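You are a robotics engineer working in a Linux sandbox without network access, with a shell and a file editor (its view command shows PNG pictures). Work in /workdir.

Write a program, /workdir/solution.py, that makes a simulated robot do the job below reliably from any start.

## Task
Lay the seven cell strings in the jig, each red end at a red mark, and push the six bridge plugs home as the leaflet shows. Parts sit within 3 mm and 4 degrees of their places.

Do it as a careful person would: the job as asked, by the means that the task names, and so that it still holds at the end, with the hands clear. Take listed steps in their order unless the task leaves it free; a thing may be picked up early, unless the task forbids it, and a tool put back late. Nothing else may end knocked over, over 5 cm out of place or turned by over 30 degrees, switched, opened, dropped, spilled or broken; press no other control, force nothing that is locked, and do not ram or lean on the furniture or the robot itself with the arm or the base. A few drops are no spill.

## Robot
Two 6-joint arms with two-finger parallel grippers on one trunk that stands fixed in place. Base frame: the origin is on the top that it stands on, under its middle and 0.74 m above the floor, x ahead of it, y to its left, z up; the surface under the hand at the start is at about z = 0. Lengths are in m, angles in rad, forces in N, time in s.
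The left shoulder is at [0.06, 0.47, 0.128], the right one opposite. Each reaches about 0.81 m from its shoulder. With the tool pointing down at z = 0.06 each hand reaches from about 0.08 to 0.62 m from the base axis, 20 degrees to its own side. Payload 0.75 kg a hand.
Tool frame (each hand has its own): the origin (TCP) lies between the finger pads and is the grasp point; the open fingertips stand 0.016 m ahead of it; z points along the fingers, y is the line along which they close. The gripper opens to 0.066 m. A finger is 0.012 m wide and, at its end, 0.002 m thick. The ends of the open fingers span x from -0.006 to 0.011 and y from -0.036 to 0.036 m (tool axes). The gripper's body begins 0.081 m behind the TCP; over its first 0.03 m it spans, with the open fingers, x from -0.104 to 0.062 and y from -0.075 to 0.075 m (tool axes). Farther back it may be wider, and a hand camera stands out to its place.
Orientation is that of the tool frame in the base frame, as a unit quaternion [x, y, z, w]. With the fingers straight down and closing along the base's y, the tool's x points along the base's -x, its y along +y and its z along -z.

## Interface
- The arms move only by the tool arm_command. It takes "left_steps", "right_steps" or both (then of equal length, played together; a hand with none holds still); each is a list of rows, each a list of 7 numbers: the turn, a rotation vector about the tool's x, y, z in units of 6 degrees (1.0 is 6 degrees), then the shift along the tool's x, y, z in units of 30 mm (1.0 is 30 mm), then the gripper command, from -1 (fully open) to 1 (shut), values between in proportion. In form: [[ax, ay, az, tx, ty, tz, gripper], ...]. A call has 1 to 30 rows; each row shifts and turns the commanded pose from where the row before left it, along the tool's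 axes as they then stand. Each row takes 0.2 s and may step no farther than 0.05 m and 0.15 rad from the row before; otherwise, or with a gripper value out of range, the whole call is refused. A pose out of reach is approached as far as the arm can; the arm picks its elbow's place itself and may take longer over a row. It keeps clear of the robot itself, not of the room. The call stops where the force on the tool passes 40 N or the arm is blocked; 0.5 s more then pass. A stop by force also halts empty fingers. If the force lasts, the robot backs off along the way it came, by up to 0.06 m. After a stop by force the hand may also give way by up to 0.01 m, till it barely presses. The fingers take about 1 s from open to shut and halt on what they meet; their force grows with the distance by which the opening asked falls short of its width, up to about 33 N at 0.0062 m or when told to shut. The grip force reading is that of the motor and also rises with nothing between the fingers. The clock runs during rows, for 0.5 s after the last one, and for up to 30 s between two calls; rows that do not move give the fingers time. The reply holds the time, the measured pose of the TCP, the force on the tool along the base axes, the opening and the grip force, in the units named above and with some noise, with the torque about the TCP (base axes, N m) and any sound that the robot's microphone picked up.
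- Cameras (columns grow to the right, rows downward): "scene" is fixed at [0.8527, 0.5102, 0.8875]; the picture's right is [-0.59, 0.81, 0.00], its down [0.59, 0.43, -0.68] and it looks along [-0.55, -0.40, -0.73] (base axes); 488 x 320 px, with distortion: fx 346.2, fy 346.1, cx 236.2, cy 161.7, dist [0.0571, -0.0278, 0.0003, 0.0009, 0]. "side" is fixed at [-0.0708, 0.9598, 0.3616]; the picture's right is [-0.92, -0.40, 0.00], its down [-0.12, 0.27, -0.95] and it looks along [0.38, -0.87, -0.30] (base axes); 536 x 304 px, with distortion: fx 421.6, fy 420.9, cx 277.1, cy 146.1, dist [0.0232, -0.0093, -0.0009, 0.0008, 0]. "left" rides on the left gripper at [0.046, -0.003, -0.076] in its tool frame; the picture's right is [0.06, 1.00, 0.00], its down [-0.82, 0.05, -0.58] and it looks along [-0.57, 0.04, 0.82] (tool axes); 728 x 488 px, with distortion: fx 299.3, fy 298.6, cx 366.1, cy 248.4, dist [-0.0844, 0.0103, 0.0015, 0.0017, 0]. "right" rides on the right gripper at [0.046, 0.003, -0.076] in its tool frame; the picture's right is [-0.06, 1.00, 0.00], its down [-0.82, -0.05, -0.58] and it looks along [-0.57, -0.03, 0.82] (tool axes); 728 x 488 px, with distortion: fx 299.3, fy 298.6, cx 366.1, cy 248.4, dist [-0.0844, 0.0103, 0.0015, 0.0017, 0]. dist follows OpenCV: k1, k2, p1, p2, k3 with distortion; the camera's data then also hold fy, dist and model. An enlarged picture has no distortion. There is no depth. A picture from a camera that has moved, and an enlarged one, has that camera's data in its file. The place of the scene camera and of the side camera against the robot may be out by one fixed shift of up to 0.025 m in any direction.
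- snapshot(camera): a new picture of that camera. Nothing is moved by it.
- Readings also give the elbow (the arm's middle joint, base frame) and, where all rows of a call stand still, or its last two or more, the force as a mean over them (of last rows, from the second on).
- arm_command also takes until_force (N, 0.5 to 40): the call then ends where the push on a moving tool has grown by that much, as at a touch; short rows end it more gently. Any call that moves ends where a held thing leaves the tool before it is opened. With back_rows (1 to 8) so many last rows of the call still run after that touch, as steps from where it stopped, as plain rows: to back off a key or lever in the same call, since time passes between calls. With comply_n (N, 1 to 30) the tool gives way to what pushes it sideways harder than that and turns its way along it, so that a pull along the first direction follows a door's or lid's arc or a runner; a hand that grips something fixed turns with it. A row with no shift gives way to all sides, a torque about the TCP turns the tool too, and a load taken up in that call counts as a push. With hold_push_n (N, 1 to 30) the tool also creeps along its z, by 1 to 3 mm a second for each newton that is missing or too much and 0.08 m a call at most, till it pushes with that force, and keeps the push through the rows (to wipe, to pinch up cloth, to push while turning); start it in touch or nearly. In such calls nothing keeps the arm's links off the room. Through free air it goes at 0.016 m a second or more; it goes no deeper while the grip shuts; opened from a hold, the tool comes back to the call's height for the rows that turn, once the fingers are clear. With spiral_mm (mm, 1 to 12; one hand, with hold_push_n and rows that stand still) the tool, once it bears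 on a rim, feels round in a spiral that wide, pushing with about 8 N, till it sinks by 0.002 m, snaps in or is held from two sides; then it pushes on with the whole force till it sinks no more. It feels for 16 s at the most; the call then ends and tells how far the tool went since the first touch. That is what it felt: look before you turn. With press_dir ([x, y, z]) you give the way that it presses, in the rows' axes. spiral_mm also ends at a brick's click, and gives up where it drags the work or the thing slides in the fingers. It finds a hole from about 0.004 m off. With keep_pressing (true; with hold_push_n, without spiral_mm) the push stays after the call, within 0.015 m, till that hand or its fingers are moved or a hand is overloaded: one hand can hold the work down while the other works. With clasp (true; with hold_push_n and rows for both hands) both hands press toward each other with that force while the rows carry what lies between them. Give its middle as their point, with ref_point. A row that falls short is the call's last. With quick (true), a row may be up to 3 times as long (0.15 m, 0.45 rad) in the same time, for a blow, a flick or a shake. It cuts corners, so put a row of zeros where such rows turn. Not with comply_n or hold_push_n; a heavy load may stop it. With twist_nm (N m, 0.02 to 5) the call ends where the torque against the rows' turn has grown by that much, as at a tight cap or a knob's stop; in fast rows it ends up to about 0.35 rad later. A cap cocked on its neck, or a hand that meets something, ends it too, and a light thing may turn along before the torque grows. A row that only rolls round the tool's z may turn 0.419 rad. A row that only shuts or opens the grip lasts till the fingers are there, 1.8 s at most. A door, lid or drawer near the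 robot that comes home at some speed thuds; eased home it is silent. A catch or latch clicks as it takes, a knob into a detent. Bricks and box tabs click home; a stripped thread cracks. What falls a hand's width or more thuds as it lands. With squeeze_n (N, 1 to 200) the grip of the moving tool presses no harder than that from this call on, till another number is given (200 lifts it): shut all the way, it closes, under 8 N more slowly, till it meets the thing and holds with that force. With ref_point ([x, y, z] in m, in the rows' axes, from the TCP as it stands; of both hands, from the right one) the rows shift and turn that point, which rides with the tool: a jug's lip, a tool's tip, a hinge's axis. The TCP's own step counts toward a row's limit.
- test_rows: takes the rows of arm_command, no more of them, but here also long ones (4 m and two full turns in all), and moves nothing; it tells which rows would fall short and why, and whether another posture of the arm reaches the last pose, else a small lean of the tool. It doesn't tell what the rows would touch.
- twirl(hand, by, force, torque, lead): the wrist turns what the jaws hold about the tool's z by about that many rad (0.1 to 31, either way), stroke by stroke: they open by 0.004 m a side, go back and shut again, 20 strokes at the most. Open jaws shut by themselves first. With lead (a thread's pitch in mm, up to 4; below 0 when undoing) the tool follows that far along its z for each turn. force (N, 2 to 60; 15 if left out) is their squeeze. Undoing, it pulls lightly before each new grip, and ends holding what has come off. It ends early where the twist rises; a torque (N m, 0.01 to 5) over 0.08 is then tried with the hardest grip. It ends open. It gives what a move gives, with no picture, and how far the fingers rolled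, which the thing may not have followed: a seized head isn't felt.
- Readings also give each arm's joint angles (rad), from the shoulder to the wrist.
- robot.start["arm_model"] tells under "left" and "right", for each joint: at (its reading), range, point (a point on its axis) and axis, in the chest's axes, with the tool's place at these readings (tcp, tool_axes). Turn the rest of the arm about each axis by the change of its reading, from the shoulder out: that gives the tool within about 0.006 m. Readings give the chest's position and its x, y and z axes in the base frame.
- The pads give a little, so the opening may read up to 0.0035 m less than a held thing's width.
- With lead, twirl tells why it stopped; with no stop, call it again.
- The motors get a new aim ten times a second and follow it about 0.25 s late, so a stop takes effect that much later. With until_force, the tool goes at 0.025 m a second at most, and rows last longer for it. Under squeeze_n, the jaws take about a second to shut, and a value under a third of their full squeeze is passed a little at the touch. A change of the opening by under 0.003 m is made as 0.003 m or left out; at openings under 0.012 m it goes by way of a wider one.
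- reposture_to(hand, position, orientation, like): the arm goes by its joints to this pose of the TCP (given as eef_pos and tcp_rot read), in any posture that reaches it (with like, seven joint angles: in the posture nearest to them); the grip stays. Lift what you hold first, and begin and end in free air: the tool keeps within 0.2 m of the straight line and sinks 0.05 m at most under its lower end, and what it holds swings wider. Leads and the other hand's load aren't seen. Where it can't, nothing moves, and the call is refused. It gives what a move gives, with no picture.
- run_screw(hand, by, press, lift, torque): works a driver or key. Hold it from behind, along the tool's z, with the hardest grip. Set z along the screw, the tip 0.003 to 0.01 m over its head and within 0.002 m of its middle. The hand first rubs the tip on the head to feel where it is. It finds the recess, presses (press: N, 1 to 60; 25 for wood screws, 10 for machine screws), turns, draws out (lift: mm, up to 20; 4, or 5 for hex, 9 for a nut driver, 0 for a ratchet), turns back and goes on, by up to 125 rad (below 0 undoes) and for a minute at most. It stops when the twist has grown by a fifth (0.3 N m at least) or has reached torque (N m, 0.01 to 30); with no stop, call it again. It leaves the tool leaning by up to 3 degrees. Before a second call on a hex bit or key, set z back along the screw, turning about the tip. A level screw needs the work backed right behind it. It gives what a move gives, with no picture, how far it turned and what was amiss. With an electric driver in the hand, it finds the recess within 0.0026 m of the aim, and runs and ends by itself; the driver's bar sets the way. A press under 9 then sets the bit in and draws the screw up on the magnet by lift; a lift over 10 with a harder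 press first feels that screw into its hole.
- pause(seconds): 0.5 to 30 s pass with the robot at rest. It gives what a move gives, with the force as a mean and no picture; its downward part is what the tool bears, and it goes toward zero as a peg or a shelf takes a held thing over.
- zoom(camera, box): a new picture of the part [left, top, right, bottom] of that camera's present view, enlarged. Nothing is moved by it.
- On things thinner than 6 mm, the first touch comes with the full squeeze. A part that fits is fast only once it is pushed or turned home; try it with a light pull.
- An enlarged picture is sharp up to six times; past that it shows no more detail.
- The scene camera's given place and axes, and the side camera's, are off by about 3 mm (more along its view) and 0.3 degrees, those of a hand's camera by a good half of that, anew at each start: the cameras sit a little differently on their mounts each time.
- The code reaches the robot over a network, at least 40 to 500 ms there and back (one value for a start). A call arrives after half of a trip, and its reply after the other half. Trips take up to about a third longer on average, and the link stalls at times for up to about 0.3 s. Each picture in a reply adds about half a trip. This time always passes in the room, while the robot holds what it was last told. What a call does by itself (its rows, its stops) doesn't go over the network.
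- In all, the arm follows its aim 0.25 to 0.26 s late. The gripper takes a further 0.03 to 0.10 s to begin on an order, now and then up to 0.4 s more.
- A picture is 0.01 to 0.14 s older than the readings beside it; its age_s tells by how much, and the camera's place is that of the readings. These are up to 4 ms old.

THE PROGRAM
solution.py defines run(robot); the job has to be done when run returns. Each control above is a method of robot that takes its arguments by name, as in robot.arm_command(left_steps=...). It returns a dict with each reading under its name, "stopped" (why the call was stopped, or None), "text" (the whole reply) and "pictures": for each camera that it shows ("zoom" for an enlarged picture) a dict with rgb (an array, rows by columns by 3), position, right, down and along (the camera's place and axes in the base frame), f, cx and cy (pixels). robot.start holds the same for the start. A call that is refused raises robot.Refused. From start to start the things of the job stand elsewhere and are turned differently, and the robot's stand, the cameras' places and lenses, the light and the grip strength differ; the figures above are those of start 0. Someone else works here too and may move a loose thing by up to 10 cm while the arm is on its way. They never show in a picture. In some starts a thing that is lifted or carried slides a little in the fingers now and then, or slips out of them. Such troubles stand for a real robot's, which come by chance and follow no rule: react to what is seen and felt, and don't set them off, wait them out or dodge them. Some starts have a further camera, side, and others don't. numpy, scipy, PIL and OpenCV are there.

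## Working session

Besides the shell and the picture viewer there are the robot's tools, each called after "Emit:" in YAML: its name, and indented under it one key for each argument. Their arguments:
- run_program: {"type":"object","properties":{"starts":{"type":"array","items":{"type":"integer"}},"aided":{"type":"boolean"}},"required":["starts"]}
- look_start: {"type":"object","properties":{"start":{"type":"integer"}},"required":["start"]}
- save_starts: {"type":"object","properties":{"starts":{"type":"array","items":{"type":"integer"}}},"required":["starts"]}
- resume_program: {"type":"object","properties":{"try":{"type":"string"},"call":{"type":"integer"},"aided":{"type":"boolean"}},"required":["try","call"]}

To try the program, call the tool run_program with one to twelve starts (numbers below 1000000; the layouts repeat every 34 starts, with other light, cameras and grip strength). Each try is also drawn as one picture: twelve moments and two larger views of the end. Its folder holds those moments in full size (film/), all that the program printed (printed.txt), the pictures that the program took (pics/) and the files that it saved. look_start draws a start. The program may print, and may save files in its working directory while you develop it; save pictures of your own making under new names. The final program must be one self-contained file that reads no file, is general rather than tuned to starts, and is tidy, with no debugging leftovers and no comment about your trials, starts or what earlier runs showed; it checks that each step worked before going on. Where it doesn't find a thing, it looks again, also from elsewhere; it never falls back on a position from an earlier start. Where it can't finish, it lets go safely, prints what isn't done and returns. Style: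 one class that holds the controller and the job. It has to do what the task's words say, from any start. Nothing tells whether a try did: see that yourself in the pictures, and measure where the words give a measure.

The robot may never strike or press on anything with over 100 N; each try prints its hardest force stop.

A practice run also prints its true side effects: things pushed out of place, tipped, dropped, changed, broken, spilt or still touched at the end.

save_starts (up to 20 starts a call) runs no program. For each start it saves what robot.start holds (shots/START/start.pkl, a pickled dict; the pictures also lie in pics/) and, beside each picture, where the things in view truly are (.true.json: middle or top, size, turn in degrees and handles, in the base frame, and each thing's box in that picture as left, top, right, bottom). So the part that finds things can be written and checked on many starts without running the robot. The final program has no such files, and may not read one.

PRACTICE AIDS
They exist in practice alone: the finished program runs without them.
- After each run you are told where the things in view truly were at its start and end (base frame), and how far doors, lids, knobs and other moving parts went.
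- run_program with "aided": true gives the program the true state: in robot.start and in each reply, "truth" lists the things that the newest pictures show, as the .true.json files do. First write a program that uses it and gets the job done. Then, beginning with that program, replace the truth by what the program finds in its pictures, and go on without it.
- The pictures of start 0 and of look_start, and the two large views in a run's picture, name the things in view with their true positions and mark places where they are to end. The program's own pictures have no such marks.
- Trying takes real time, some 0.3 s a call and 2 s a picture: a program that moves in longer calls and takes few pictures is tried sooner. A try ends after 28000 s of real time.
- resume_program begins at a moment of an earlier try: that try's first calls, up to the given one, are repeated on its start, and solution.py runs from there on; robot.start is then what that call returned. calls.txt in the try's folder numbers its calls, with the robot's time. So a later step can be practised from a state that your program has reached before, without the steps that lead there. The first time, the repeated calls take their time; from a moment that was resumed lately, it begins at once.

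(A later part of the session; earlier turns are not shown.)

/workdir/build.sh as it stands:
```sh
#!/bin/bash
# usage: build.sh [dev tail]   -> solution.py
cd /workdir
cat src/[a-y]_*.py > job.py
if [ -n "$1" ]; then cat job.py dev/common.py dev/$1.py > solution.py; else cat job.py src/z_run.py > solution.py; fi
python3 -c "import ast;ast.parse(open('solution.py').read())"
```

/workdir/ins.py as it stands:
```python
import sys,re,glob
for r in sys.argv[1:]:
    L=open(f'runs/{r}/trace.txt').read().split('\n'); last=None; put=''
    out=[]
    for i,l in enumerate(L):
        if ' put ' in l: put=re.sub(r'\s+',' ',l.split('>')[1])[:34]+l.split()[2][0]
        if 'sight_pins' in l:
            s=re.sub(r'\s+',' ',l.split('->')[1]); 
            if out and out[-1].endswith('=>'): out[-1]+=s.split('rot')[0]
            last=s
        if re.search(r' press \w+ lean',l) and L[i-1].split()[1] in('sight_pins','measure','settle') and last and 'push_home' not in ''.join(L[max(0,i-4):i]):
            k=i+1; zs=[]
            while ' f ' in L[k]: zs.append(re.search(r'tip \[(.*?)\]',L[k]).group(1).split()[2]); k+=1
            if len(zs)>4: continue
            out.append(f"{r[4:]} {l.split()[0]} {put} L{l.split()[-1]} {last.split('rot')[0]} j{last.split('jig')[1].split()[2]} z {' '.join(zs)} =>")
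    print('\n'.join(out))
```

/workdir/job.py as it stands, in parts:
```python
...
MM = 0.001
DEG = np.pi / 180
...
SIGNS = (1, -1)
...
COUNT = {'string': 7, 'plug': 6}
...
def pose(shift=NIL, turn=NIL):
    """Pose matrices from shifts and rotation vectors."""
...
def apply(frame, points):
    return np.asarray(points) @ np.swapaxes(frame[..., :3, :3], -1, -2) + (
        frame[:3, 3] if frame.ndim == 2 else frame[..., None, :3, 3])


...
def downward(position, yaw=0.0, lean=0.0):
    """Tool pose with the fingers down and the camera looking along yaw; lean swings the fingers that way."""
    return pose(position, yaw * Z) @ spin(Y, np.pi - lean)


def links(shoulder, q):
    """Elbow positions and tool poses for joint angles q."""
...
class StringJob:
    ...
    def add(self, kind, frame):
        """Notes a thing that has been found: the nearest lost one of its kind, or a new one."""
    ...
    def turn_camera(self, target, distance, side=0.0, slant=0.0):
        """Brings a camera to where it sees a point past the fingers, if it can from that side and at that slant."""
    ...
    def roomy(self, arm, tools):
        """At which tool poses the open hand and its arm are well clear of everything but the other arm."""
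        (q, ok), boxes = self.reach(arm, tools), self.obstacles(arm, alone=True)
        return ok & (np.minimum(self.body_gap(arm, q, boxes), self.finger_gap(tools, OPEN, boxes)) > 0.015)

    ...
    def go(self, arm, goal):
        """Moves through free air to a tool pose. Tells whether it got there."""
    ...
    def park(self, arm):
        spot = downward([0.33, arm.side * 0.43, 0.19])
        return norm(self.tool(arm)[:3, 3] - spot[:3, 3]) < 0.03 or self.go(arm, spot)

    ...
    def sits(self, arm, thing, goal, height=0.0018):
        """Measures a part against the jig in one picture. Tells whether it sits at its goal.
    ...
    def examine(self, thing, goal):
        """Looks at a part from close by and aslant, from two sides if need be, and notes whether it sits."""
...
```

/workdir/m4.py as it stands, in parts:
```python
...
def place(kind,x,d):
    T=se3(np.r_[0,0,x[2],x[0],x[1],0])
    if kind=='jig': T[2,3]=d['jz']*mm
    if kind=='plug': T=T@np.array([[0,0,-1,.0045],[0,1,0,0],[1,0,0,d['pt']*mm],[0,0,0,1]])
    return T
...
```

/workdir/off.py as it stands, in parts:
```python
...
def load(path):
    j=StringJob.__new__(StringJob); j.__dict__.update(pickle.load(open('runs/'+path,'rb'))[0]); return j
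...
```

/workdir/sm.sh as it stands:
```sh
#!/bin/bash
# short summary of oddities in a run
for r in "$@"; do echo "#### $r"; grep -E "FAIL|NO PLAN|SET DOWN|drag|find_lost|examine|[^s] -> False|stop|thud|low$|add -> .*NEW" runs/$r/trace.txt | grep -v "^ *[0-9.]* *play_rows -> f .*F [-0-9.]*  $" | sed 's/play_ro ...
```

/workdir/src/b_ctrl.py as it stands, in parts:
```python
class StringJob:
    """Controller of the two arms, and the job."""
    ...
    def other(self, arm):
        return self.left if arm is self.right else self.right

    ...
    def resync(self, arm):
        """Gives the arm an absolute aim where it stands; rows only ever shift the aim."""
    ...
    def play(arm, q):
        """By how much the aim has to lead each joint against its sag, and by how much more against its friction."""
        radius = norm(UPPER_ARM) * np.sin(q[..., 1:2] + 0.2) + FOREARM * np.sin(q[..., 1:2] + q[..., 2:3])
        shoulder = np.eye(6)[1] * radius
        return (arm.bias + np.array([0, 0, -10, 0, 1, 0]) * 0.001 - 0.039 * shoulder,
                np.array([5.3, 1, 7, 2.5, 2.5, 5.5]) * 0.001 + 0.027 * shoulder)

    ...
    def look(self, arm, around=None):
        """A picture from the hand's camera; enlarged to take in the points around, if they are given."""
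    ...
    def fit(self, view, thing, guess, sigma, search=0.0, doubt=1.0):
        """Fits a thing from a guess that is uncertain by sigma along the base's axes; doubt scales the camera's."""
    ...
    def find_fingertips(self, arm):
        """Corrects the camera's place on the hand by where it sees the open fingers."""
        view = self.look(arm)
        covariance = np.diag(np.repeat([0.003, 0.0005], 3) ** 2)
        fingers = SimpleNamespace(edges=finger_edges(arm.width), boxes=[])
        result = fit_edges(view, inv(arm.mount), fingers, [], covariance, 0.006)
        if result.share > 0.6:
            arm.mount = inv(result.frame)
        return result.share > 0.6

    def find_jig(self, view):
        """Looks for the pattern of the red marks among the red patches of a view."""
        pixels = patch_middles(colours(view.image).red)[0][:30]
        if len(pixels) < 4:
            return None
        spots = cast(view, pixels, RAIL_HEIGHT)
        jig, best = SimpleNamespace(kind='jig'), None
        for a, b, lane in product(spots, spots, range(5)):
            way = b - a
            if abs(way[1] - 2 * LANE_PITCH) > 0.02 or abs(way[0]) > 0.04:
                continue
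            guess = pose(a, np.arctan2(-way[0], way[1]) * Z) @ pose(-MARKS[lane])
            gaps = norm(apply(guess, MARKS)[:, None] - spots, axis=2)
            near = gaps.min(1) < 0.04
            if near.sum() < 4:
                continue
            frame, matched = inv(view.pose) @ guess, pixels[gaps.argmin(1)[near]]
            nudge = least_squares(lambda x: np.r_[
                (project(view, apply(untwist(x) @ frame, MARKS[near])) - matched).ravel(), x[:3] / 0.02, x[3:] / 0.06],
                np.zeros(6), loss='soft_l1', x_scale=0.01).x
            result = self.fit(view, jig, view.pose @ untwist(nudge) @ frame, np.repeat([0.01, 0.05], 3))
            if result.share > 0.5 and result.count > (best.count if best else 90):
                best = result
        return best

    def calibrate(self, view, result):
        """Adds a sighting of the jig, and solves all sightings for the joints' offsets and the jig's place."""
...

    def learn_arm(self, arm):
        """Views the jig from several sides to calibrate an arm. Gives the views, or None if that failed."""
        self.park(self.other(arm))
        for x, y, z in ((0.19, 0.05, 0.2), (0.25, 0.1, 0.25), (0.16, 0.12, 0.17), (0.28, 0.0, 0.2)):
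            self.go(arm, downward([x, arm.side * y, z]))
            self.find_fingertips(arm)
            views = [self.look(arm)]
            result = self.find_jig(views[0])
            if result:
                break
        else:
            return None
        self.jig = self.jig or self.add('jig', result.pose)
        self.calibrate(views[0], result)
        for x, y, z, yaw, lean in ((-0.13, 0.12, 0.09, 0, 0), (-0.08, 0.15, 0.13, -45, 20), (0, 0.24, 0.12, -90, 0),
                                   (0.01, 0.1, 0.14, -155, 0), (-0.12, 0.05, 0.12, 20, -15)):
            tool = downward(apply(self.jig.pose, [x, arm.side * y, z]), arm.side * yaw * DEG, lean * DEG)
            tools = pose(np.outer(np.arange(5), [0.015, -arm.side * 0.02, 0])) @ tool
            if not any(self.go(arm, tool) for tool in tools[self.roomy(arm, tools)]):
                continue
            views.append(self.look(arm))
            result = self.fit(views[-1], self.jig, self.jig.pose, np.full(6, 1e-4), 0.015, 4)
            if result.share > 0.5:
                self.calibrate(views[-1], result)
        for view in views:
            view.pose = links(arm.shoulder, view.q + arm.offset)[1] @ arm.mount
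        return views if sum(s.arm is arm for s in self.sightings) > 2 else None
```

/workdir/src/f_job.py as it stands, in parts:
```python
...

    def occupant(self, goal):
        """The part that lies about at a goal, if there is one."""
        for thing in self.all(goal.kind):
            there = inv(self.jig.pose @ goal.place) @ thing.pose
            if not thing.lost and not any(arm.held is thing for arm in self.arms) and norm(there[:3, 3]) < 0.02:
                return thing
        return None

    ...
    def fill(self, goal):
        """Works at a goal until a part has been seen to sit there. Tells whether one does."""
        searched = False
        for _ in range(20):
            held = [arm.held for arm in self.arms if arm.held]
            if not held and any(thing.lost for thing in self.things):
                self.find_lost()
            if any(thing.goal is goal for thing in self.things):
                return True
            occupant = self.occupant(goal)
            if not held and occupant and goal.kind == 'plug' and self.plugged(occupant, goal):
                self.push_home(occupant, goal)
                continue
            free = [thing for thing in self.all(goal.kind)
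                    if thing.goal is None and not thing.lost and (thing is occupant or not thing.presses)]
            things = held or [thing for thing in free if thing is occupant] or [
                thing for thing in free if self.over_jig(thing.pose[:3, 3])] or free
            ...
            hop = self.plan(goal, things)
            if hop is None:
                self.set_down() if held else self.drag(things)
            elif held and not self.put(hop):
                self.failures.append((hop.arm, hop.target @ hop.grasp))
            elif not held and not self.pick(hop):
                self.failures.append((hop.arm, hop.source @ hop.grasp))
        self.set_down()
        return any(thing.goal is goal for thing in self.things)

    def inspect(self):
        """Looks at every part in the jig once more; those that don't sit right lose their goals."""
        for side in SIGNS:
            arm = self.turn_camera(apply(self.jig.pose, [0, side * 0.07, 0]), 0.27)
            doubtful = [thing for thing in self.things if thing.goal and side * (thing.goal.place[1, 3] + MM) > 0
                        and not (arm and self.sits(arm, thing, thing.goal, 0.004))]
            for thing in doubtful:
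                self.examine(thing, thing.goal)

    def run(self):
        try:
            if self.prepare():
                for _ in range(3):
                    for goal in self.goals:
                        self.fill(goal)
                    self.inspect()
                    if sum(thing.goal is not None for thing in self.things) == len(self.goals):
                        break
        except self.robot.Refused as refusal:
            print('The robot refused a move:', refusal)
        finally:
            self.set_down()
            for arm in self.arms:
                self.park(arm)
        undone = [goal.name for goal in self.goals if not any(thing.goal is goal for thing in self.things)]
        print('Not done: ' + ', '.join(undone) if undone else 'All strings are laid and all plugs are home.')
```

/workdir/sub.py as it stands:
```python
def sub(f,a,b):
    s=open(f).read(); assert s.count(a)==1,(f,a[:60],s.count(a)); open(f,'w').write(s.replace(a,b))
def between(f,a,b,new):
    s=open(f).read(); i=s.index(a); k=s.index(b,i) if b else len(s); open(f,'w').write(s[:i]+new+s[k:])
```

View /workdir/v/m.png

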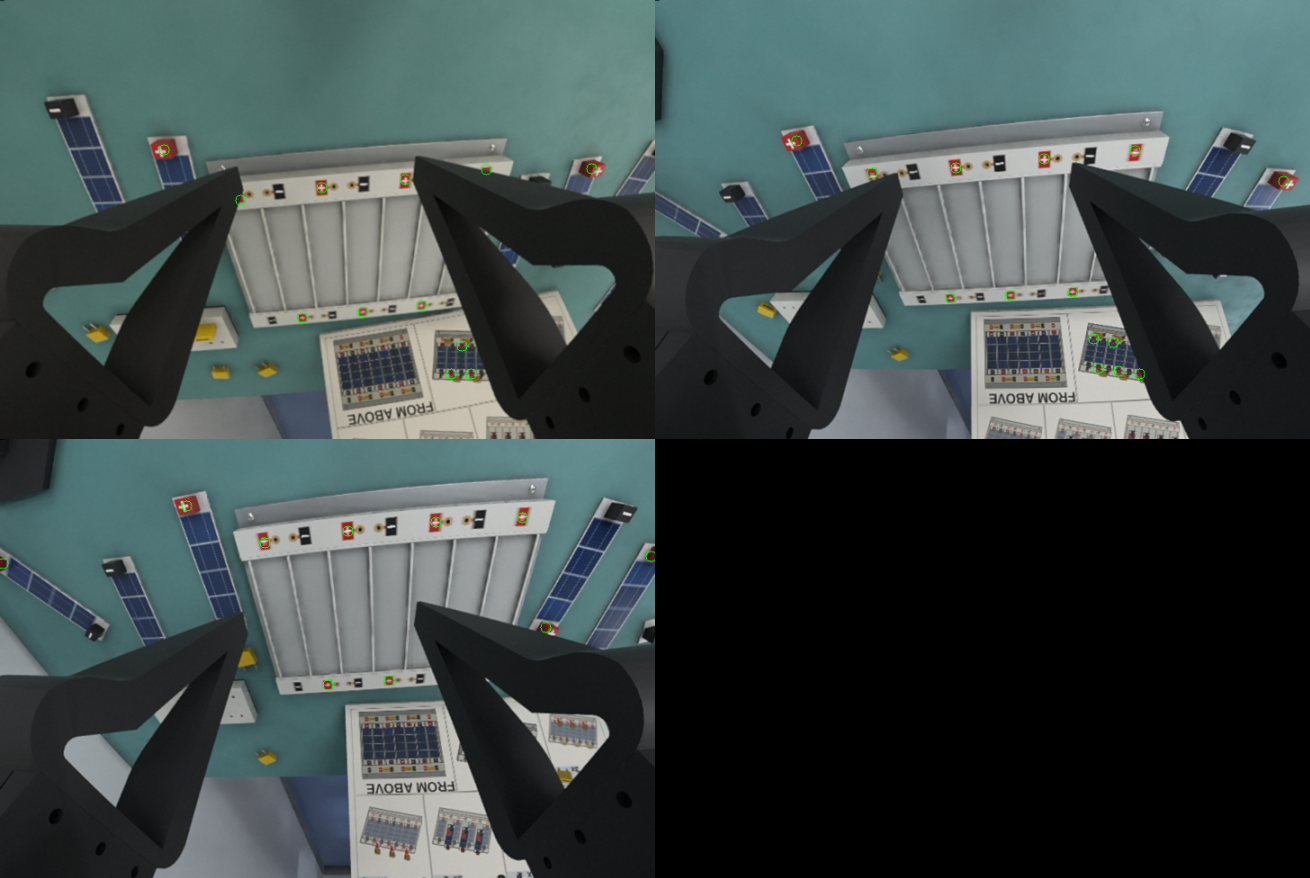

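```bash
cd /workdir && python3 - <<'E'
from sub import *
sub('src/b_ctrl.py',"jig, best = SimpleNamespace(kind='jig'), None","jig, best = self.jig or SimpleNamespace(kind='jig'), None")
sub('src/b_ctrl.py',"if result.share > 0.5 and result.count > (best.count if best else 90):","if result.worth > (best.worth if best else 60):")
between('src/b_ctrl.py','    def learn_arm',None,'''    def circle_jig(self, arm):
        """Views the jig from several sides and calibrates the arm by what it sees. Gives the views."""
        views = []
        for x, y, z, yaw, lean in ((-0.13, 0.12, 0.09, 0, 0), (-0.08, 0.15, 0.13, -45, 20), (0, 0.24, 0.12, -90, 0),
                                   (0.01, 0.1, 0.14, -155, 0), (-0.12, 0.05, 0.12, 20, -15)):
            tool = downward(apply(self.jig.pose, [x, arm.side * y, z]), arm.side * yaw * DEG, lean * DEG)
            tools = pose(np.outer(np.arange(5), [0.015, -arm.side * 0.02, 0])) @ tool
            if any(self.go(arm, tool) for tool in tools[self.roomy(arm, tools)]):
                view = self.look(arm)
                result = self.fit(view, self.jig, self.jig.pose, np.full(6, 1e-4), 0.015, 4)
                if result.share > 0.7:
                    self.calibrate(view, result)
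                    views.append(view)
        return views

    def learn_arm(self, arm):
        """Finds the jig with an arm and calibrates the arm, anew from elsewhere if need be. Gives the views."""
        self.park(self.other(arm))
        for x, y, z in ((0.19, 0.05, 0.2), (0.25, 0.1, 0.25), (0.16, 0.12, 0.17), (0.28, 0.0, 0.2)):
            self.go(arm, downward([x, arm.side * y, z]))
            self.find_fingertips(arm)
            first = self.look(arm)
            result = self.find_jig(first)
            if result is None:
                continue
            self.jig = self.jig or self.add('jig', result.pose)
            if not self.sightings:
                self.jig.pose = result.pose
            self.calibrate(first, result)
            views = [first] + self.circle_jig(arm)
            if len(views) > 3:
                for view in views:
                    view.pose = links(arm.shoulder, view.q + arm.offset)[1] @ arm.mount
                return views
            self.sightings, arm.offset = [s for s in self.sightings if s.arm is not arm], np.zeros(6)
        return []
''')
E
./build.sh trace; python3 t_cal.py 034_start7 | tail -6; ./sm.sh 034_start{5,9,10,11};  python3 ins.py $(ls runs | grep "^034") | sed 's/\[ /[/g; s/  */ /g' | cut -d' ' -f1,2,10- | head -70
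```

```text
free 0.90 205 [378.32 -19.94  24.1   -4.38  -2.01   0.14] [-0.27 -0.32 -0.12  3.24 -3.1  -0.71]
free 0.95 72 [367.41   8.29  23.35   0.05  -0.48   0.51] | 0.93 71 [366.96   8.17  23.94   0.06  -0.3    0.52] [-0.36 -0.24 -0.24  3.28 -3.02 -0.86]
free 0.90 172 [367.45   7.5   24.36  -0.12  -0.02   0.5 ] | 0.90 172 [367.42   7.47  24.4   -0.12  -0.01   0.51] [-0.25 -0.44  0.1   3.29 -3.21 -0.67]
free None | 0.66 173 [366.9    6.68  23.7   -0.19  -0.21   0.45] [-0.33 -0.48  0.12  3.4  -3.18 -0.8 ]
free 0.76 145 [367.19   6.91  24.36  -0.07  -0.21   0.58] | 0.76 145 [367.19   6.91  24.37  -0.06  -0.22   0.58] [-0.33 -0.44  0.07  3.42 -3.14 -0.79]
free 0.95 158 [365.49   7.97  24.34   0.2   -0.05   0.6 ] | 0.95 158 [365.49   7.97  24.34   0.19  -0.04   0.6 ] [-0.32 -0.44  0.17  3.4  -3.23 -0.75]
#### 034_start5
 220.6 pick -> False w 0.034
 220.6 find_lost string[ 279.5 -258.9 0. ]
 919.2 plan -> NO PLAN
 919.2 drag [ 451.7 -282.1 5.9] [ 496.2 -193.1 7.4]
#### 034_start9
 241.0 pick -> False w 0.0339
#### 034_start10
#### 034_start11
 153.2 pick -> False w 0.0341
 333.5 F [1.9 0.6 0.4] stopped in row 8 (right hand): the held thing left the tool; the commanded pose is now the measured one
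 334.3 pick -> False w 0.0
 334.3 find_lost string[ 311. -455.7 36.5]
 545.9 go -> FAILED right [ 593.5 -196.7 54.3] [400.8 21.7 73.9]
 545.9 go -> FAILED right [ 593.5 -196.7 54.3] [400.8 21.7 73.9]
 545.9 go -> FAILED right [ 593.5 -196.7 54.3] [400.8 21.7 73.9]
 545.9 go -> FAILED right [ 593.5 -196.7 54.3] [400.8 21.7 73.9]
1047.9 plan -> NO PLAN
1047.9 drag [ 425.7 -189.6 5.5]
start10 498.4 L19.9 [0.6 -0.1 2.7] j66 z -0.8 => [0.6 0.8 -0.9] 
start10 513.1 L20.0 [0.7 0.1 3.2] j71 z -0.5 => [0.6 0.8 -0.9] 
start10 536.0 L20.0 [1.1 0.3 2.7] j69 z -0.5 => [1. 1.2 -0.2] 
start10 549.1 L20.1 [1.6 0.7 2.6] j71 z 0. => [3. 2.7 0.3] 
start10 559.6 L20.0 [-0.5 0. 3.1] j72 z -1.1 => [-0.1 -0.2 -4.4] 
start10 562.0 L20.0 [-0.1 -0.2 -4.4] j52 z -0.4 -4.5 => [0. -0. -8.3] 
start10 646.3 L20.7 [-0.4 1.3 4.7] j74 z -4.8 => [0.5 1.1 2.6] 
start10 674.3 L20.3 [-0.2 0.2 2.9] j70 z -4.3 => [-0.3 -0.2 -2. ] 
start10 676.7 L19.6 [-0.3 -0.2 -2. ] j58 z -4.3 -6.4 => [0.1 -0. -9.2] 
start10 822.1 L42.6 [0.5 -0.5 5.2] j14 z -3.3 => [-0.4 -0.1 -3.5] 
start10 824.5 L42.3 [-0.4 -0.1 -3.5] j0 z -1.1 -4.1 => [-0.6 -0.3 -8. ] 
start10 972.2 [-0.3 0.2 3.7] j32 z -1.4 => [0.7 0.6 -4.2] 
start10 974.6 [0.7 0.6 -4.2] j26 z -4.2 => [1. -0.3 -7.6] 
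start10 1114.7 L42.4 [-0.5 0.2 2.2] j25 z -4.2 => [0.6 -0.1 -7.9] 
start10 1117.3 L41.5 [0.6 -0.1 -7.9] j23 z => [0.6 0.2 -7.9] 
start10 1249.1 L42.1 [0.5 -0.2 1.8] j16 z -1.9 => [0.2 0.3 -5.1] 
start10 1251.5 L41.6 [0.2 0.3 -5.1] j12 z -2.6 => [0.4 0.5 -8.3] 
start11 488.1 L20.4 [0.3 -0. 3.2] j70 z -2.5 => [0.1 0.4 -3.5] 
start11 490.4 L20.1 [0.1 0.4 -3.5] j60 z -1.5 -5.6 => [0.2 -0.1 -8.3] 
start11 579.5 L42.0 [-0.8 0.5 2.6] j25 z -4.5 => [0.4 0. -3.5] 
start11 581.8 L41.3 [0.4 0. -3.5] j35 z -3.3 -4.1 => [0.6 -0. -8. ] 
start11 642.7 L21.0 [1.5 0.7 4.4] j75 z -3.4 => [0.1 0.1 -4.6] 
start11 645.0 L20.7 [0.1 0.1 -4.6] j60 z -1. -2.5 => [0.1 0.4 -7.5] 
start11 775.2 L40.6 [-0.7 0.1 3. ] j20 z -2.1 => [-0.4 0.4 -3.7] 
start11 777.5 L40.2 [-0.4 0.4 -3.7] j21 z -2. -4.6 => [-0.4 0.2 -8.5] 
start11 899.9 [-0.7 0.4 2.8] j21 z -3.8 => [0.6 0.7 -6.6] 
start11 902.2 [0.6 0.7 -6.6] j20 z -2.3 => [1.1 -0.7 -7.4] 
start11 1016.1 L41.7 [-0.6 0.2 3.2] j27 z -2.5 => [0.5 -0.1 -4.8] 
start11 1018.4 L41.1 [0.5 -0.1 -4.8] j29 z -3.5 => [0.5 -0. -8.1] 
start11 1174.4 L41.6 [0.1 0.1 2.2] j15 z -2.4 => [0.4 0.4 -3.2] 
start11 1176.7 L40.8 [0.4 0.4 -3.2] j12 z -2.9 -5.3 => [0.3 0.6 -8.3] 

start5 520.2 L20.0 [1. -0.1 2.6] j68 z -1.4 => [-0.1 0.3 -4.3] 
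start5 522.7 L20.0 [-0.1 0.3 -4.3] j56 z -1.1 -4.7 => [0. -0. -8.2] 
start5 605.1 L20.4 [0.8 -0.2 3.7] j71 z -2.8 => [-0. 0.1 -8.2] 
start5 607.6 L20.0 [-0. 0.1 -8.2] j53 z => [-0. 0.1 -8.2] 
start5 704.6 L49.5 [-0.7 -0.8 1.1] j15 z -2.1 => [-0.4 0. -2.6] 
start5 707.1 L48.5 [-0.4 0. -2.6] j0 z -3.5 => [-0.7 -0.1 -7.1] 
start5 884.4 [0.4 0.2 3.4] j20 z -2.4 => [0.3 0.4 -5.7] 
start5 887.0 [0.3 0.4 -5.7] j12 z -2.1 => [0.6 0.4 -7.8] 
start5 1064.8 L41.8 [-0.3 -0.7 3.2] j19 z -2.3 => [0.6 0.2 -4.3] 
start5 1067.3 L41.3 [0.6 0.2 -4.3] j13 z -3.7 => [0.6 0. -8. ] 
start5 1229.7 L49.5 [0.1 -0.5 2.6] j18 z 0.2 => [2.3 -2.2 1.7] 
start5 1255.2 L49.5 [0.2 0.1 2.5] j17 z 0.6 => [0.1 -0.7 1.9] 
start5 1272.0 L49.3 [0.2 0. 1.5] j20 z -1.3 => [2.2 -2. 2.1] 
start5 1287.4 L49.3 [1.3 -0.5 4.5] j18 z 0.2 => [1.8 -1.1 2. ] 
start5 1304.8 L48.7 [-0.5 -0.1 3.8] j19 z -0.2 => [-2.3 -3. 0.8] 
start5 1321.9 L49.4 [-0. 0.7 3.8] j19 z 0.3 => [1.1 -0.8 1.7] 
start5 1356.3 L49.4 [-0.8 0.4 0.1] j16 z -4.3 => [-0.1 1.2 -5.2] 
start5 1358.8 L48.4 [-0.1 1.2 -5.2] j16 z -2.1 => [-0. 0.9 -8. ] 

start9 486.4 [0.2 0.7 1.3] j62 z 0. => [0.1 0.3 -2.7] 
start9 488.8 [0.1 0.3 -2.7] j60 z -0.8 -4.9 => [0.1 -0.2 -8.4] 
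start9 558.9 L21.3 [-0. -0.2 4.3] j74 z -1.2 => [0.3 2.9 -0.3] 
start9 583.6 L20.5 [0.6 0.3 3.3] j72 z -0.8 => [-0.9 -0.9 -1.1] 
start9 585.8 L20.0 [-0.9 -0.9 -1.1] j65 z 0.3 0.6 -4.5 => [0.1 -0.3 -5.5] 
start9 736.3 L42.3 [-0.1 -0.8 2.3] j17 z -2.1 => [-0.6 0.4 -3.2] 
start9 738.5 L41.9 [-0.6 0.4 -3.2] j0 z 0.3 -1. -4. => [-0.8 0.1 -7.5] 
start9 814.8 [0.7 -0.4 1.3] j23 z -0.3 => [2.5 -0.7 0.2] 
start9 838.0 [0.5 -1.7 2. ] j28 z -0.8 => [-0.3 1.4 -1.9] 
start9 840.2 [-0.3 1.4 -1.9] j30 z -2.1 -4.9 -6. => [-0.3 -0.1 -7.9] 
start9 973.4 L41.8 [0.5 -0.3 3.4] j29 z -3.6 => [0.5 0.3 -2.5] 
start9 975.7 L41.0 [0.5 0.3 -2.5] j26 z -4.9 => [0.6 0.1 -7.3] 
start9 1168.3 L41.4 [1. -2.3 1.6] j21 z -3.5 => [-0.1 -0.3 -4.5] 
start9 1170.6 L40.6 [-0.1 -0.3 -4.5] j16 z 0.1 -4.6 => [-0.4 -0.3 -8.9] 
```

```bash
cd /workdir && sed -i 's/                if result.share > 0.7:\n                    self.calibrate/XX/' src/b_ctrl.py && python3 - <<'E'
from sub import *
sub('src/b_ctrl.py',"                if result.share > 0.7:\n                    self.calibrate","                if result.share > 0.6:\n                    self.calibrate")
E
cat > t_fr.py <<'E'
from off import *
np.set_printoptions(precision=1)
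A=SimpleNamespace(bias=np.zeros(6))
for run in sys.argv[1:]:
    G=pickle.load(open(f'runs/{run}/glides.pkl','rb'))
    for arm in('left','right'):
        g=[r for r in G if r['arm']==arm and r['free'] and r['ok']]
        way=np.array([r['goal']-r['q0'] for r in g]); mv=abs(way)>np.array([r['least'] for r in g])
        lead=np.array([r['aim1']-r['q1'] for r in g]); sag,fr=StringJob.play(A,np.array([r['q1'] for r in g]))
        moved=np.array([r['q1']-r['q0'] for r in g]); short=np.array([r['goal']-r['q1'] for r in g])
        out=[]
        for k in range(6):
            m=mv[:,k]&(moved[:,k]*way[:,k]>0)&(abs(moved[:,k])>.0015); s=np.sign(way[m,k]); y=(lead[:,k]-sag[:,k])[m]
            X_=np.c_[np.ones(m.sum()),s*fr[m,k]]; c=np.linalg.lstsq(X_,y,rcond=None)[0]
            out.append(f"b{c[0]*1e3:5.1f} f{c[1]:.2f} s{(y-X_@c).std()*1e3:.1f}/{short[mv[:,k],k].std()*1e3:.1f}")
        print(run[4:],arm[0],len(g),' | '.join(out))
E
python3 t_fr.py 034_start{5,9,10,11}
```

```text
start5 l 100 b  0.4 f0.78 s2.1/2.5 | b -3.1 f0.96 s3.7/3.6 | b  2.5 f1.25 s5.3/4.4 | b  2.2 f1.07 s2.8/2.7 | b -0.6 f1.17 s5.5/4.3 | b  0.1 f0.96 s3.1/3.7
start5 r 157 b -0.0 f0.82 s2.0/2.2 | b -0.9 f0.90 s4.1/4.3 | b -2.7 f1.32 s7.0/6.6 | b -0.2 f1.31 s3.2/4.4 | b  1.5 f1.05 s5.0/5.3 | b -1.1 f1.10 s4.0/4.8
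start9 l 51 b  1.0 f1.09 s1.6/2.2 | b -1.7 f0.95 s3.5/3.6 | b  0.4 f1.23 s4.4/4.9 | b  1.3 f1.89 s3.2/4.1 | b -0.8 f1.09 s3.8/4.0 | b -2.9 f1.11 s3.9/4.7
start9 r 208 b  0.5 f0.82 s2.2/2.2 | b -2.7 f0.90 s3.0/3.6 | b  1.6 f1.15 s4.6/4.2 | b -0.6 f0.97 s4.8/4.0 | b -0.4 f0.84 s4.3/4.5 | b  0.9 f0.78 s4.2/4.6
start10 l 79 b -0.8 f0.93 s2.1/2.0 | b -1.2 f0.95 s3.2/2.8 | b  1.4 f0.93 s4.4/4.0 | b  2.4 f0.71 s5.4/4.9 | b  0.4 f1.09 s3.9/4.3 | b -2.7 f0.93 s5.2/5.3
start10 r 168 b  0.5 f0.96 s1.9/1.9 | b -2.4 f0.92 s3.4/3.6 | b -0.5 f1.07 s6.1/5.3 | b  0.1 f0.95 s5.5/5.6 | b -0.4 f0.73 s5.0/4.8 | b -0.7 f0.83 s5.5/6.2
start11 l 69 b  0.8 f0.85 s2.7/2.8 | b -6.7 f0.98 s5.5/3.7 | b  6.3 f0.84 s6.7/5.3 | b  0.4 f1.11 s2.9/3.1 | b  1.7 f1.46 s5.0/4.8 | b  3.4 f1.16 s4.9/4.3
start11 r 99 b  0.5 f0.82 s1.7/2.2 | b -2.4 f0.94 s2.7/3.0 | b  2.0 f1.08 s4.0/4.0 | b -0.4 f1.71 s3.3/3.5 | b -1.2 f0.73 s3.7/4.5 | b  1.4 f0.92 s4.2/4.6
```

```bash
cd /workdir && cat > t_fr2.py <<'E'
from off import *
np.set_printoptions(precision=1)
A=SimpleNamespace(bias=np.zeros(6))
G=[r for run in sys.argv[1:] for r in pickle.load(open(f'runs/{run}/glides.pkl','rb'))]
g=[r for r in G if r['free'] and r['ok']]
way=np.array([r['goal']-r['q0'] for r in g])*1e3; mv=abs(way)>np.array([r['least'] for r in g])*1e3
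over=-np.array([r['goal']-r['q1'] for r in g])*np.sign(way)*1e3
moved=np.array([r['q1']-r['q0'] for r in g])*1e3
for k in range(6):
    print(k,end=' ')
    for lo,hi in((0,2),(2,3),(3,5),(5,8),(8,14),(14,30),(30,300)):
        m=mv[:,k]&(abs(way[:,k])>lo)&(abs(way[:,k])<=hi)
        print(f"{lo}-{hi}: n{m.sum()} {over[m,k].mean():.1f}±{over[m,k].std():.1f}" if m.sum()>3 else '-',end=' | ')
    m=~mv[:,k]; print('still',f'{moved[m,k].std():.1f}')
G=pickle.load(open('runs/034_start5/glides.pkl','rb'))
for r in G:
    if 1236<r['t']<1290: print(f"{r['t']:.0f}",int(r['free']),'way',(r['goal']-r['q0'])*1e3,'short',(r['goal']-r['q1'])*1e3,'lead',(r['aim1']-r['q1'])*1e3,'b',r['bias'][:3]*1e3)
E
python3 t_fr2.py 034_start{5,9,10,11} 2>/dev/null | sed 's/  */ /g'
```

```text
0 0-2: n218 1.0±1.8 | 2-3: n178 1.0±1.9 | 3-5: n142 0.7±2.3 | 5-8: n50 -0.4±2.5 | 8-14: n36 -0.7±2.7 | 14-30: n8 0.2±2.0 | - | still 1.5
1 0-2: n113 1.7±2.3 | 2-3: n130 1.6±2.4 | 3-5: n196 1.1±3.1 | 5-8: n115 1.2±3.8 | 8-14: n57 2.7±4.7 | 14-30: n69 2.5±3.8 | 30-300: n54 0.6±4.1 | still 2.8
2 0-2: n73 0.8±2.8 | 2-3: n111 1.2±4.1 | 3-5: n161 0.4±3.6 | 5-8: n116 -0.8±4.3 | 8-14: n90 -1.8±5.3 | 14-30: n97 -1.4±6.2 | 30-300: n60 -4.6±7.1 | still 4.0
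3 - | - | 3-5: n179 0.0±3.1 | 5-8: n88 -0.5±3.9 | 8-14: n47 -1.1±6.0 | 14-30: n54 -1.9±4.4 | 30-300: n26 -1.2±7.0 | still 2.6
4 - | - | 3-5: n174 1.3±4.1 | 5-8: n144 0.6±3.7 | 8-14: n79 1.0±5.5 | 14-30: n41 -0.1±4.8 | 30-300: n123 -1.2±5.4 | still 4.0
5 - | - | 3-5: n205 0.8±3.8 | 5-8: n122 0.2±4.4 | 8-14: n75 0.7±6.6 | 14-30: n62 -0.5±4.6 | 30-300: n33 0.1±8.0 | still 3.8
1238 1 way [ 3. -2.1 -3.7 -0.9 -0.9 -4.8] short [-3. 4.9 -1.7 1.1 1.1 -1.8] lead [ 1.3 -29.6 -14.5 3.3 2.5 -7.6] b [-1. -4. 4.2]
1239 1 way [-3. 4.9 -1.7 1.1 1.1 -1.8] short [ 4. -1.1 -1.7 3.1 1.1 0.2] lead [ -4. -6.8 -15.4 5.3 2.5 -5.6] b [-2.7 -1.3 3.2]
1241 1 way [ 4. -1.1 -1.7 3.1 1.1 0.2] short [ 1. -2.1 -1.7 -0.9 -2.9 3.2] lead [ 5.8 -7.8 -16.4 5.8 -1.5 -2.6] b [-0.5 -1.9 2.3]
1242 1 way [ 1. -2.1 -1.7 -0.9 -2.9 3.2] short [-1. 0.9 0.3 -0.9 -2.9 2.2] lead [ 3.8 -31.6 -15.3 5.8 -1.5 6.4] b [ 0.1 -1.9 1.4]
1244 1 way [ -0.4 -7.1 16.2 10.3 -21. -18.4] short [-0.4 1.9 0.2 0.3 2. -3.4] lead [ 3.8 -29.9 -1.2 6.4 -2.1 -9. ] b [ 0.1 -1.4 1.6]
1246 1 way [-0.4 1.9 0.2 0.3 2. -3.4] short [-0.4 -0.1 -2.8 -3.7 6. 0.6] lead [ 3.8 -4.9 -4.2 2.4 1.9 -6.9] b [ 0.1 -0.4 1.7]
1248 1 way [-0.4 -0.1 -2.8 -3.7 6. 0.6] short [-0.4 -2.1 -1.8 -3.7 2. 3.6] lead [ 3.8 -6.9 -17.1 -2.4 3.9 -3.9] b [ 0.1 -0.5 1.7]
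1250 1 way [-0.4 -2.1 -1.8 -3.7 2. 3.6] short [-2.4 -2.1 2.2 3.3 -1. -1.4] lead [ 1.8 -32.9 -14.1 2.5 0.9 2.4] b [ 0.1 -0.5 0.7]
1251 1 way [-2.4 -2.1 2.2 3.3 -1. -1.4] short [ 1.6 -0.1 0.2 0.3 -3. -1.4] lead [ -3.6 -32.1 -0.8 6.3 -1.1 2.4] b [ 0.1 -1.7 1.9]
1253 0 way [ 1.1 8. 8.6 10.3 -14.2 -19.5] short [ 3.1 8. -1.4 -7.7 -5.2 1.5] lead [-1.6 1.9 -2.3 -1.5 -7.1 -6.5] b [ 1. -1.7 2.1]
1258 0 way [ 0. -7.5 -2.9 -4.5 5.6 9.8] short [0. 0.5 0.1 0.5 0.6 2.8] lead [ 1. -31.4 -14.8 1.7 3.6 5.9] b [ 1. -1.7 2.1]
1261 1 way [ 1.7 14. -10.1 -9.1 10. 23.4] short [-3.3 2. -5.1 -2.1 4. 4.4] lead [ 3. -4. -20.1 -0.9 7.1 7.4] b [ 1. -1.7 2.1]
1263 1 way [-3.3 2. -5.1 -2.1 4. 4.4] short [ 1.7 -3. 0.9 1.9 -4. -1.6] lead [ -4.4 -7.9 -16.9 3.1 1.3 3.8] b [-0.8 -0.6 -0.7]
1265 1 way [ 1.7 -3. 0.9 1.9 -4. -1.6] short [-3.3 2. 1.9 1.9 3. -2.6] lead [ 2.2 -30.6 -15.9 3.1 1.1 2.8] b [ 0.1 -2.3 -0.3]
1266 1 way [-3.3 2. 1.9 1.9 3. -2.6] short [ 1.7 0. -3.1 -0.1 1. -2.6] lead [-5.2 -5.5 -6.4 1.1 5.8 2.8] b [-1.7 -1.1 -0.3]
1268 1 way [ 1.7 0. -3.1 -0.1 1. -2.6] short [-0.3 -1. 0.9 -0.1 -1. -2.6] lead [ 4.3 -6.5 -18.1 1.1 3.8 2.8] b [-0.7 -1.1 -2. ]
1269 0 way [ -1. 9.2 4.2 7.6 -7.7 -21.9] short [-3. 7.2 4.2 -4.4 -2.7 -2.9] lead [ 2.3 1.7 -0.3 0.6 -2.4 -9.4] b [-0.9 -1.1 -1.5]
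1275 0 way [ 0. -7.4 -2.9 -4.3 5.6 9.6] short [ 0. -2.4 4.1 2.7 -7.4 -1.4] lead [ -0.9 -34. -14.3 2.7 -2. 3.2] b [-0.9 -1.1 -1.5]
1278 1 way [-1.9 -1.8 8.2 0.8 -6.7 16.8] short [1.1 0.2 1.2 1.8 0.3 4.8] lead [ -5.1 -31.3 -3.3 3.7 0.7 9.4] b [-0.9 -1.1 -1.5]
1280 1 way [1.1 0.2 1.2 1.8 0.3 4.8] short [ 1.1 4.2 -5.8 0.8 0.3 1.8] lead [ 6.1 -27.3 -10.3 2.7 0.7 9. ] b [-0.3 -1. -0.8]
1282 1 way [ 1.1 4.2 -5.8 0.8 0.3 1.8] short [-0.9 -1.8 -1.8 0.8 2.3 -4.2] lead [ 4.7 -7.2 -19.6 2.7 2.7 3. ] b [ 0.3 -1. -0.8]
1283 1 way [-0.9 -1.8 -1.8 0.8 2.3 -4.2] short [-1.9 2.2 1.2 3.8 0.3 -4.2] lead [ 3.7 -30.2 -17.5 5.7 0.7 -7. ] b [-0.2 -2. -1.8]
1285 0 way [ -2.1 15. 5.1 12.9 -9.1 -23.5] short [ 0.9 6. 2.1 -6.1 -3.1 -0.5] lead [-4.6 0.9 -2. -1. -2.5 -5.6] b [-0.2 -0.8 -1.1]
```

```bash
cd /workdir && python3 - <<'E'
from sub import *
between('src/f_job.py','    def inspect(self',None,'''    def inspect(self):
        """Looks at every part in the jig once more; those that don't sit right lose their goals."""
        for side in SIGNS:
            arm = self.turn_camera(apply(self.jig.pose, [0, side * 0.07, 0]), 0.27)
            doubtful = [thing for thing in self.things if thing.goal and side * (thing.goal.place[1, 3] + MM) > 0
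                        and not (arm and self.sits(arm, thing, thing.goal, 0.004))]
            for thing in doubtful:
                self.examine(thing, thing.goal)

    def undone(self, kinds=COUNT):
        return [goal for goal in self.goals if goal.kind in kinds and not any(t.goal is goal for t in self.things)]

    def attempt(self, step, *arguments):
        """Does a step. If the robot refuses a call of it, gives None and leaves the arms aiming where they stand."""
        try:
            return step(*arguments)
        except self.robot.Refused as refusal:
            print('The robot refused a call:', refusal)
            for arm in self.arms:
                self.resync(arm)
            return None

    def run(self):
        try:
            if self.attempt(self.prepare):
                for kinds in (['string'], ['string', 'plug']):
                    for _ in range(3):
                        for goal in self.undone(kinds):
                            self.attempt(self.fill, goal)
                        self.attempt(self.inspect)
                        if not self.undone(kinds):
                            break
        finally:
            self.attempt(self.set_down)
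            for arm in self.arms:
                self.attempt(self.park, arm)
            undone = ', '.join(goal.name for goal in self.undone())
            print('Not done: ' + undone if undone else 'All strings are laid and all plugs are home.')
''')
sub('src/f_job.py',"            if any(thing.goal is goal for thing in self.things):\n                return True","            if not any(other is goal for other in self.undone()):\n                return True")
E
python3 - <<'E'
import os; os.chdir('/workdir')
from sub import *
sub('src/f_job.py',"            if not any(other is goal for other in self.undone()):\n                return True","            if self.done(goal):\n                return True")
sub('src/f_job.py',"        return any(thing.goal is goal for thing in self.things)\n","        return self.done(goal)\n")
sub('src/f_job.py','''    def undone(self, kinds=COUNT):
        return [goal for goal in self.goals if goal.kind in kinds and not any(t.goal is goal for t in self.things)]

''','')
sub('src/f_job.py','''    def occupant(self''','''    def done(self, goal):
        return any(thing.goal is goal for thing in self.things)

    def undone(self, kinds=COUNT):
        return [goal for goal in self.goals if goal.kind in kinds and not self.done(goal)]

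    def occupant(self''')
E
./build.sh trace
```

```text
(no output)
```

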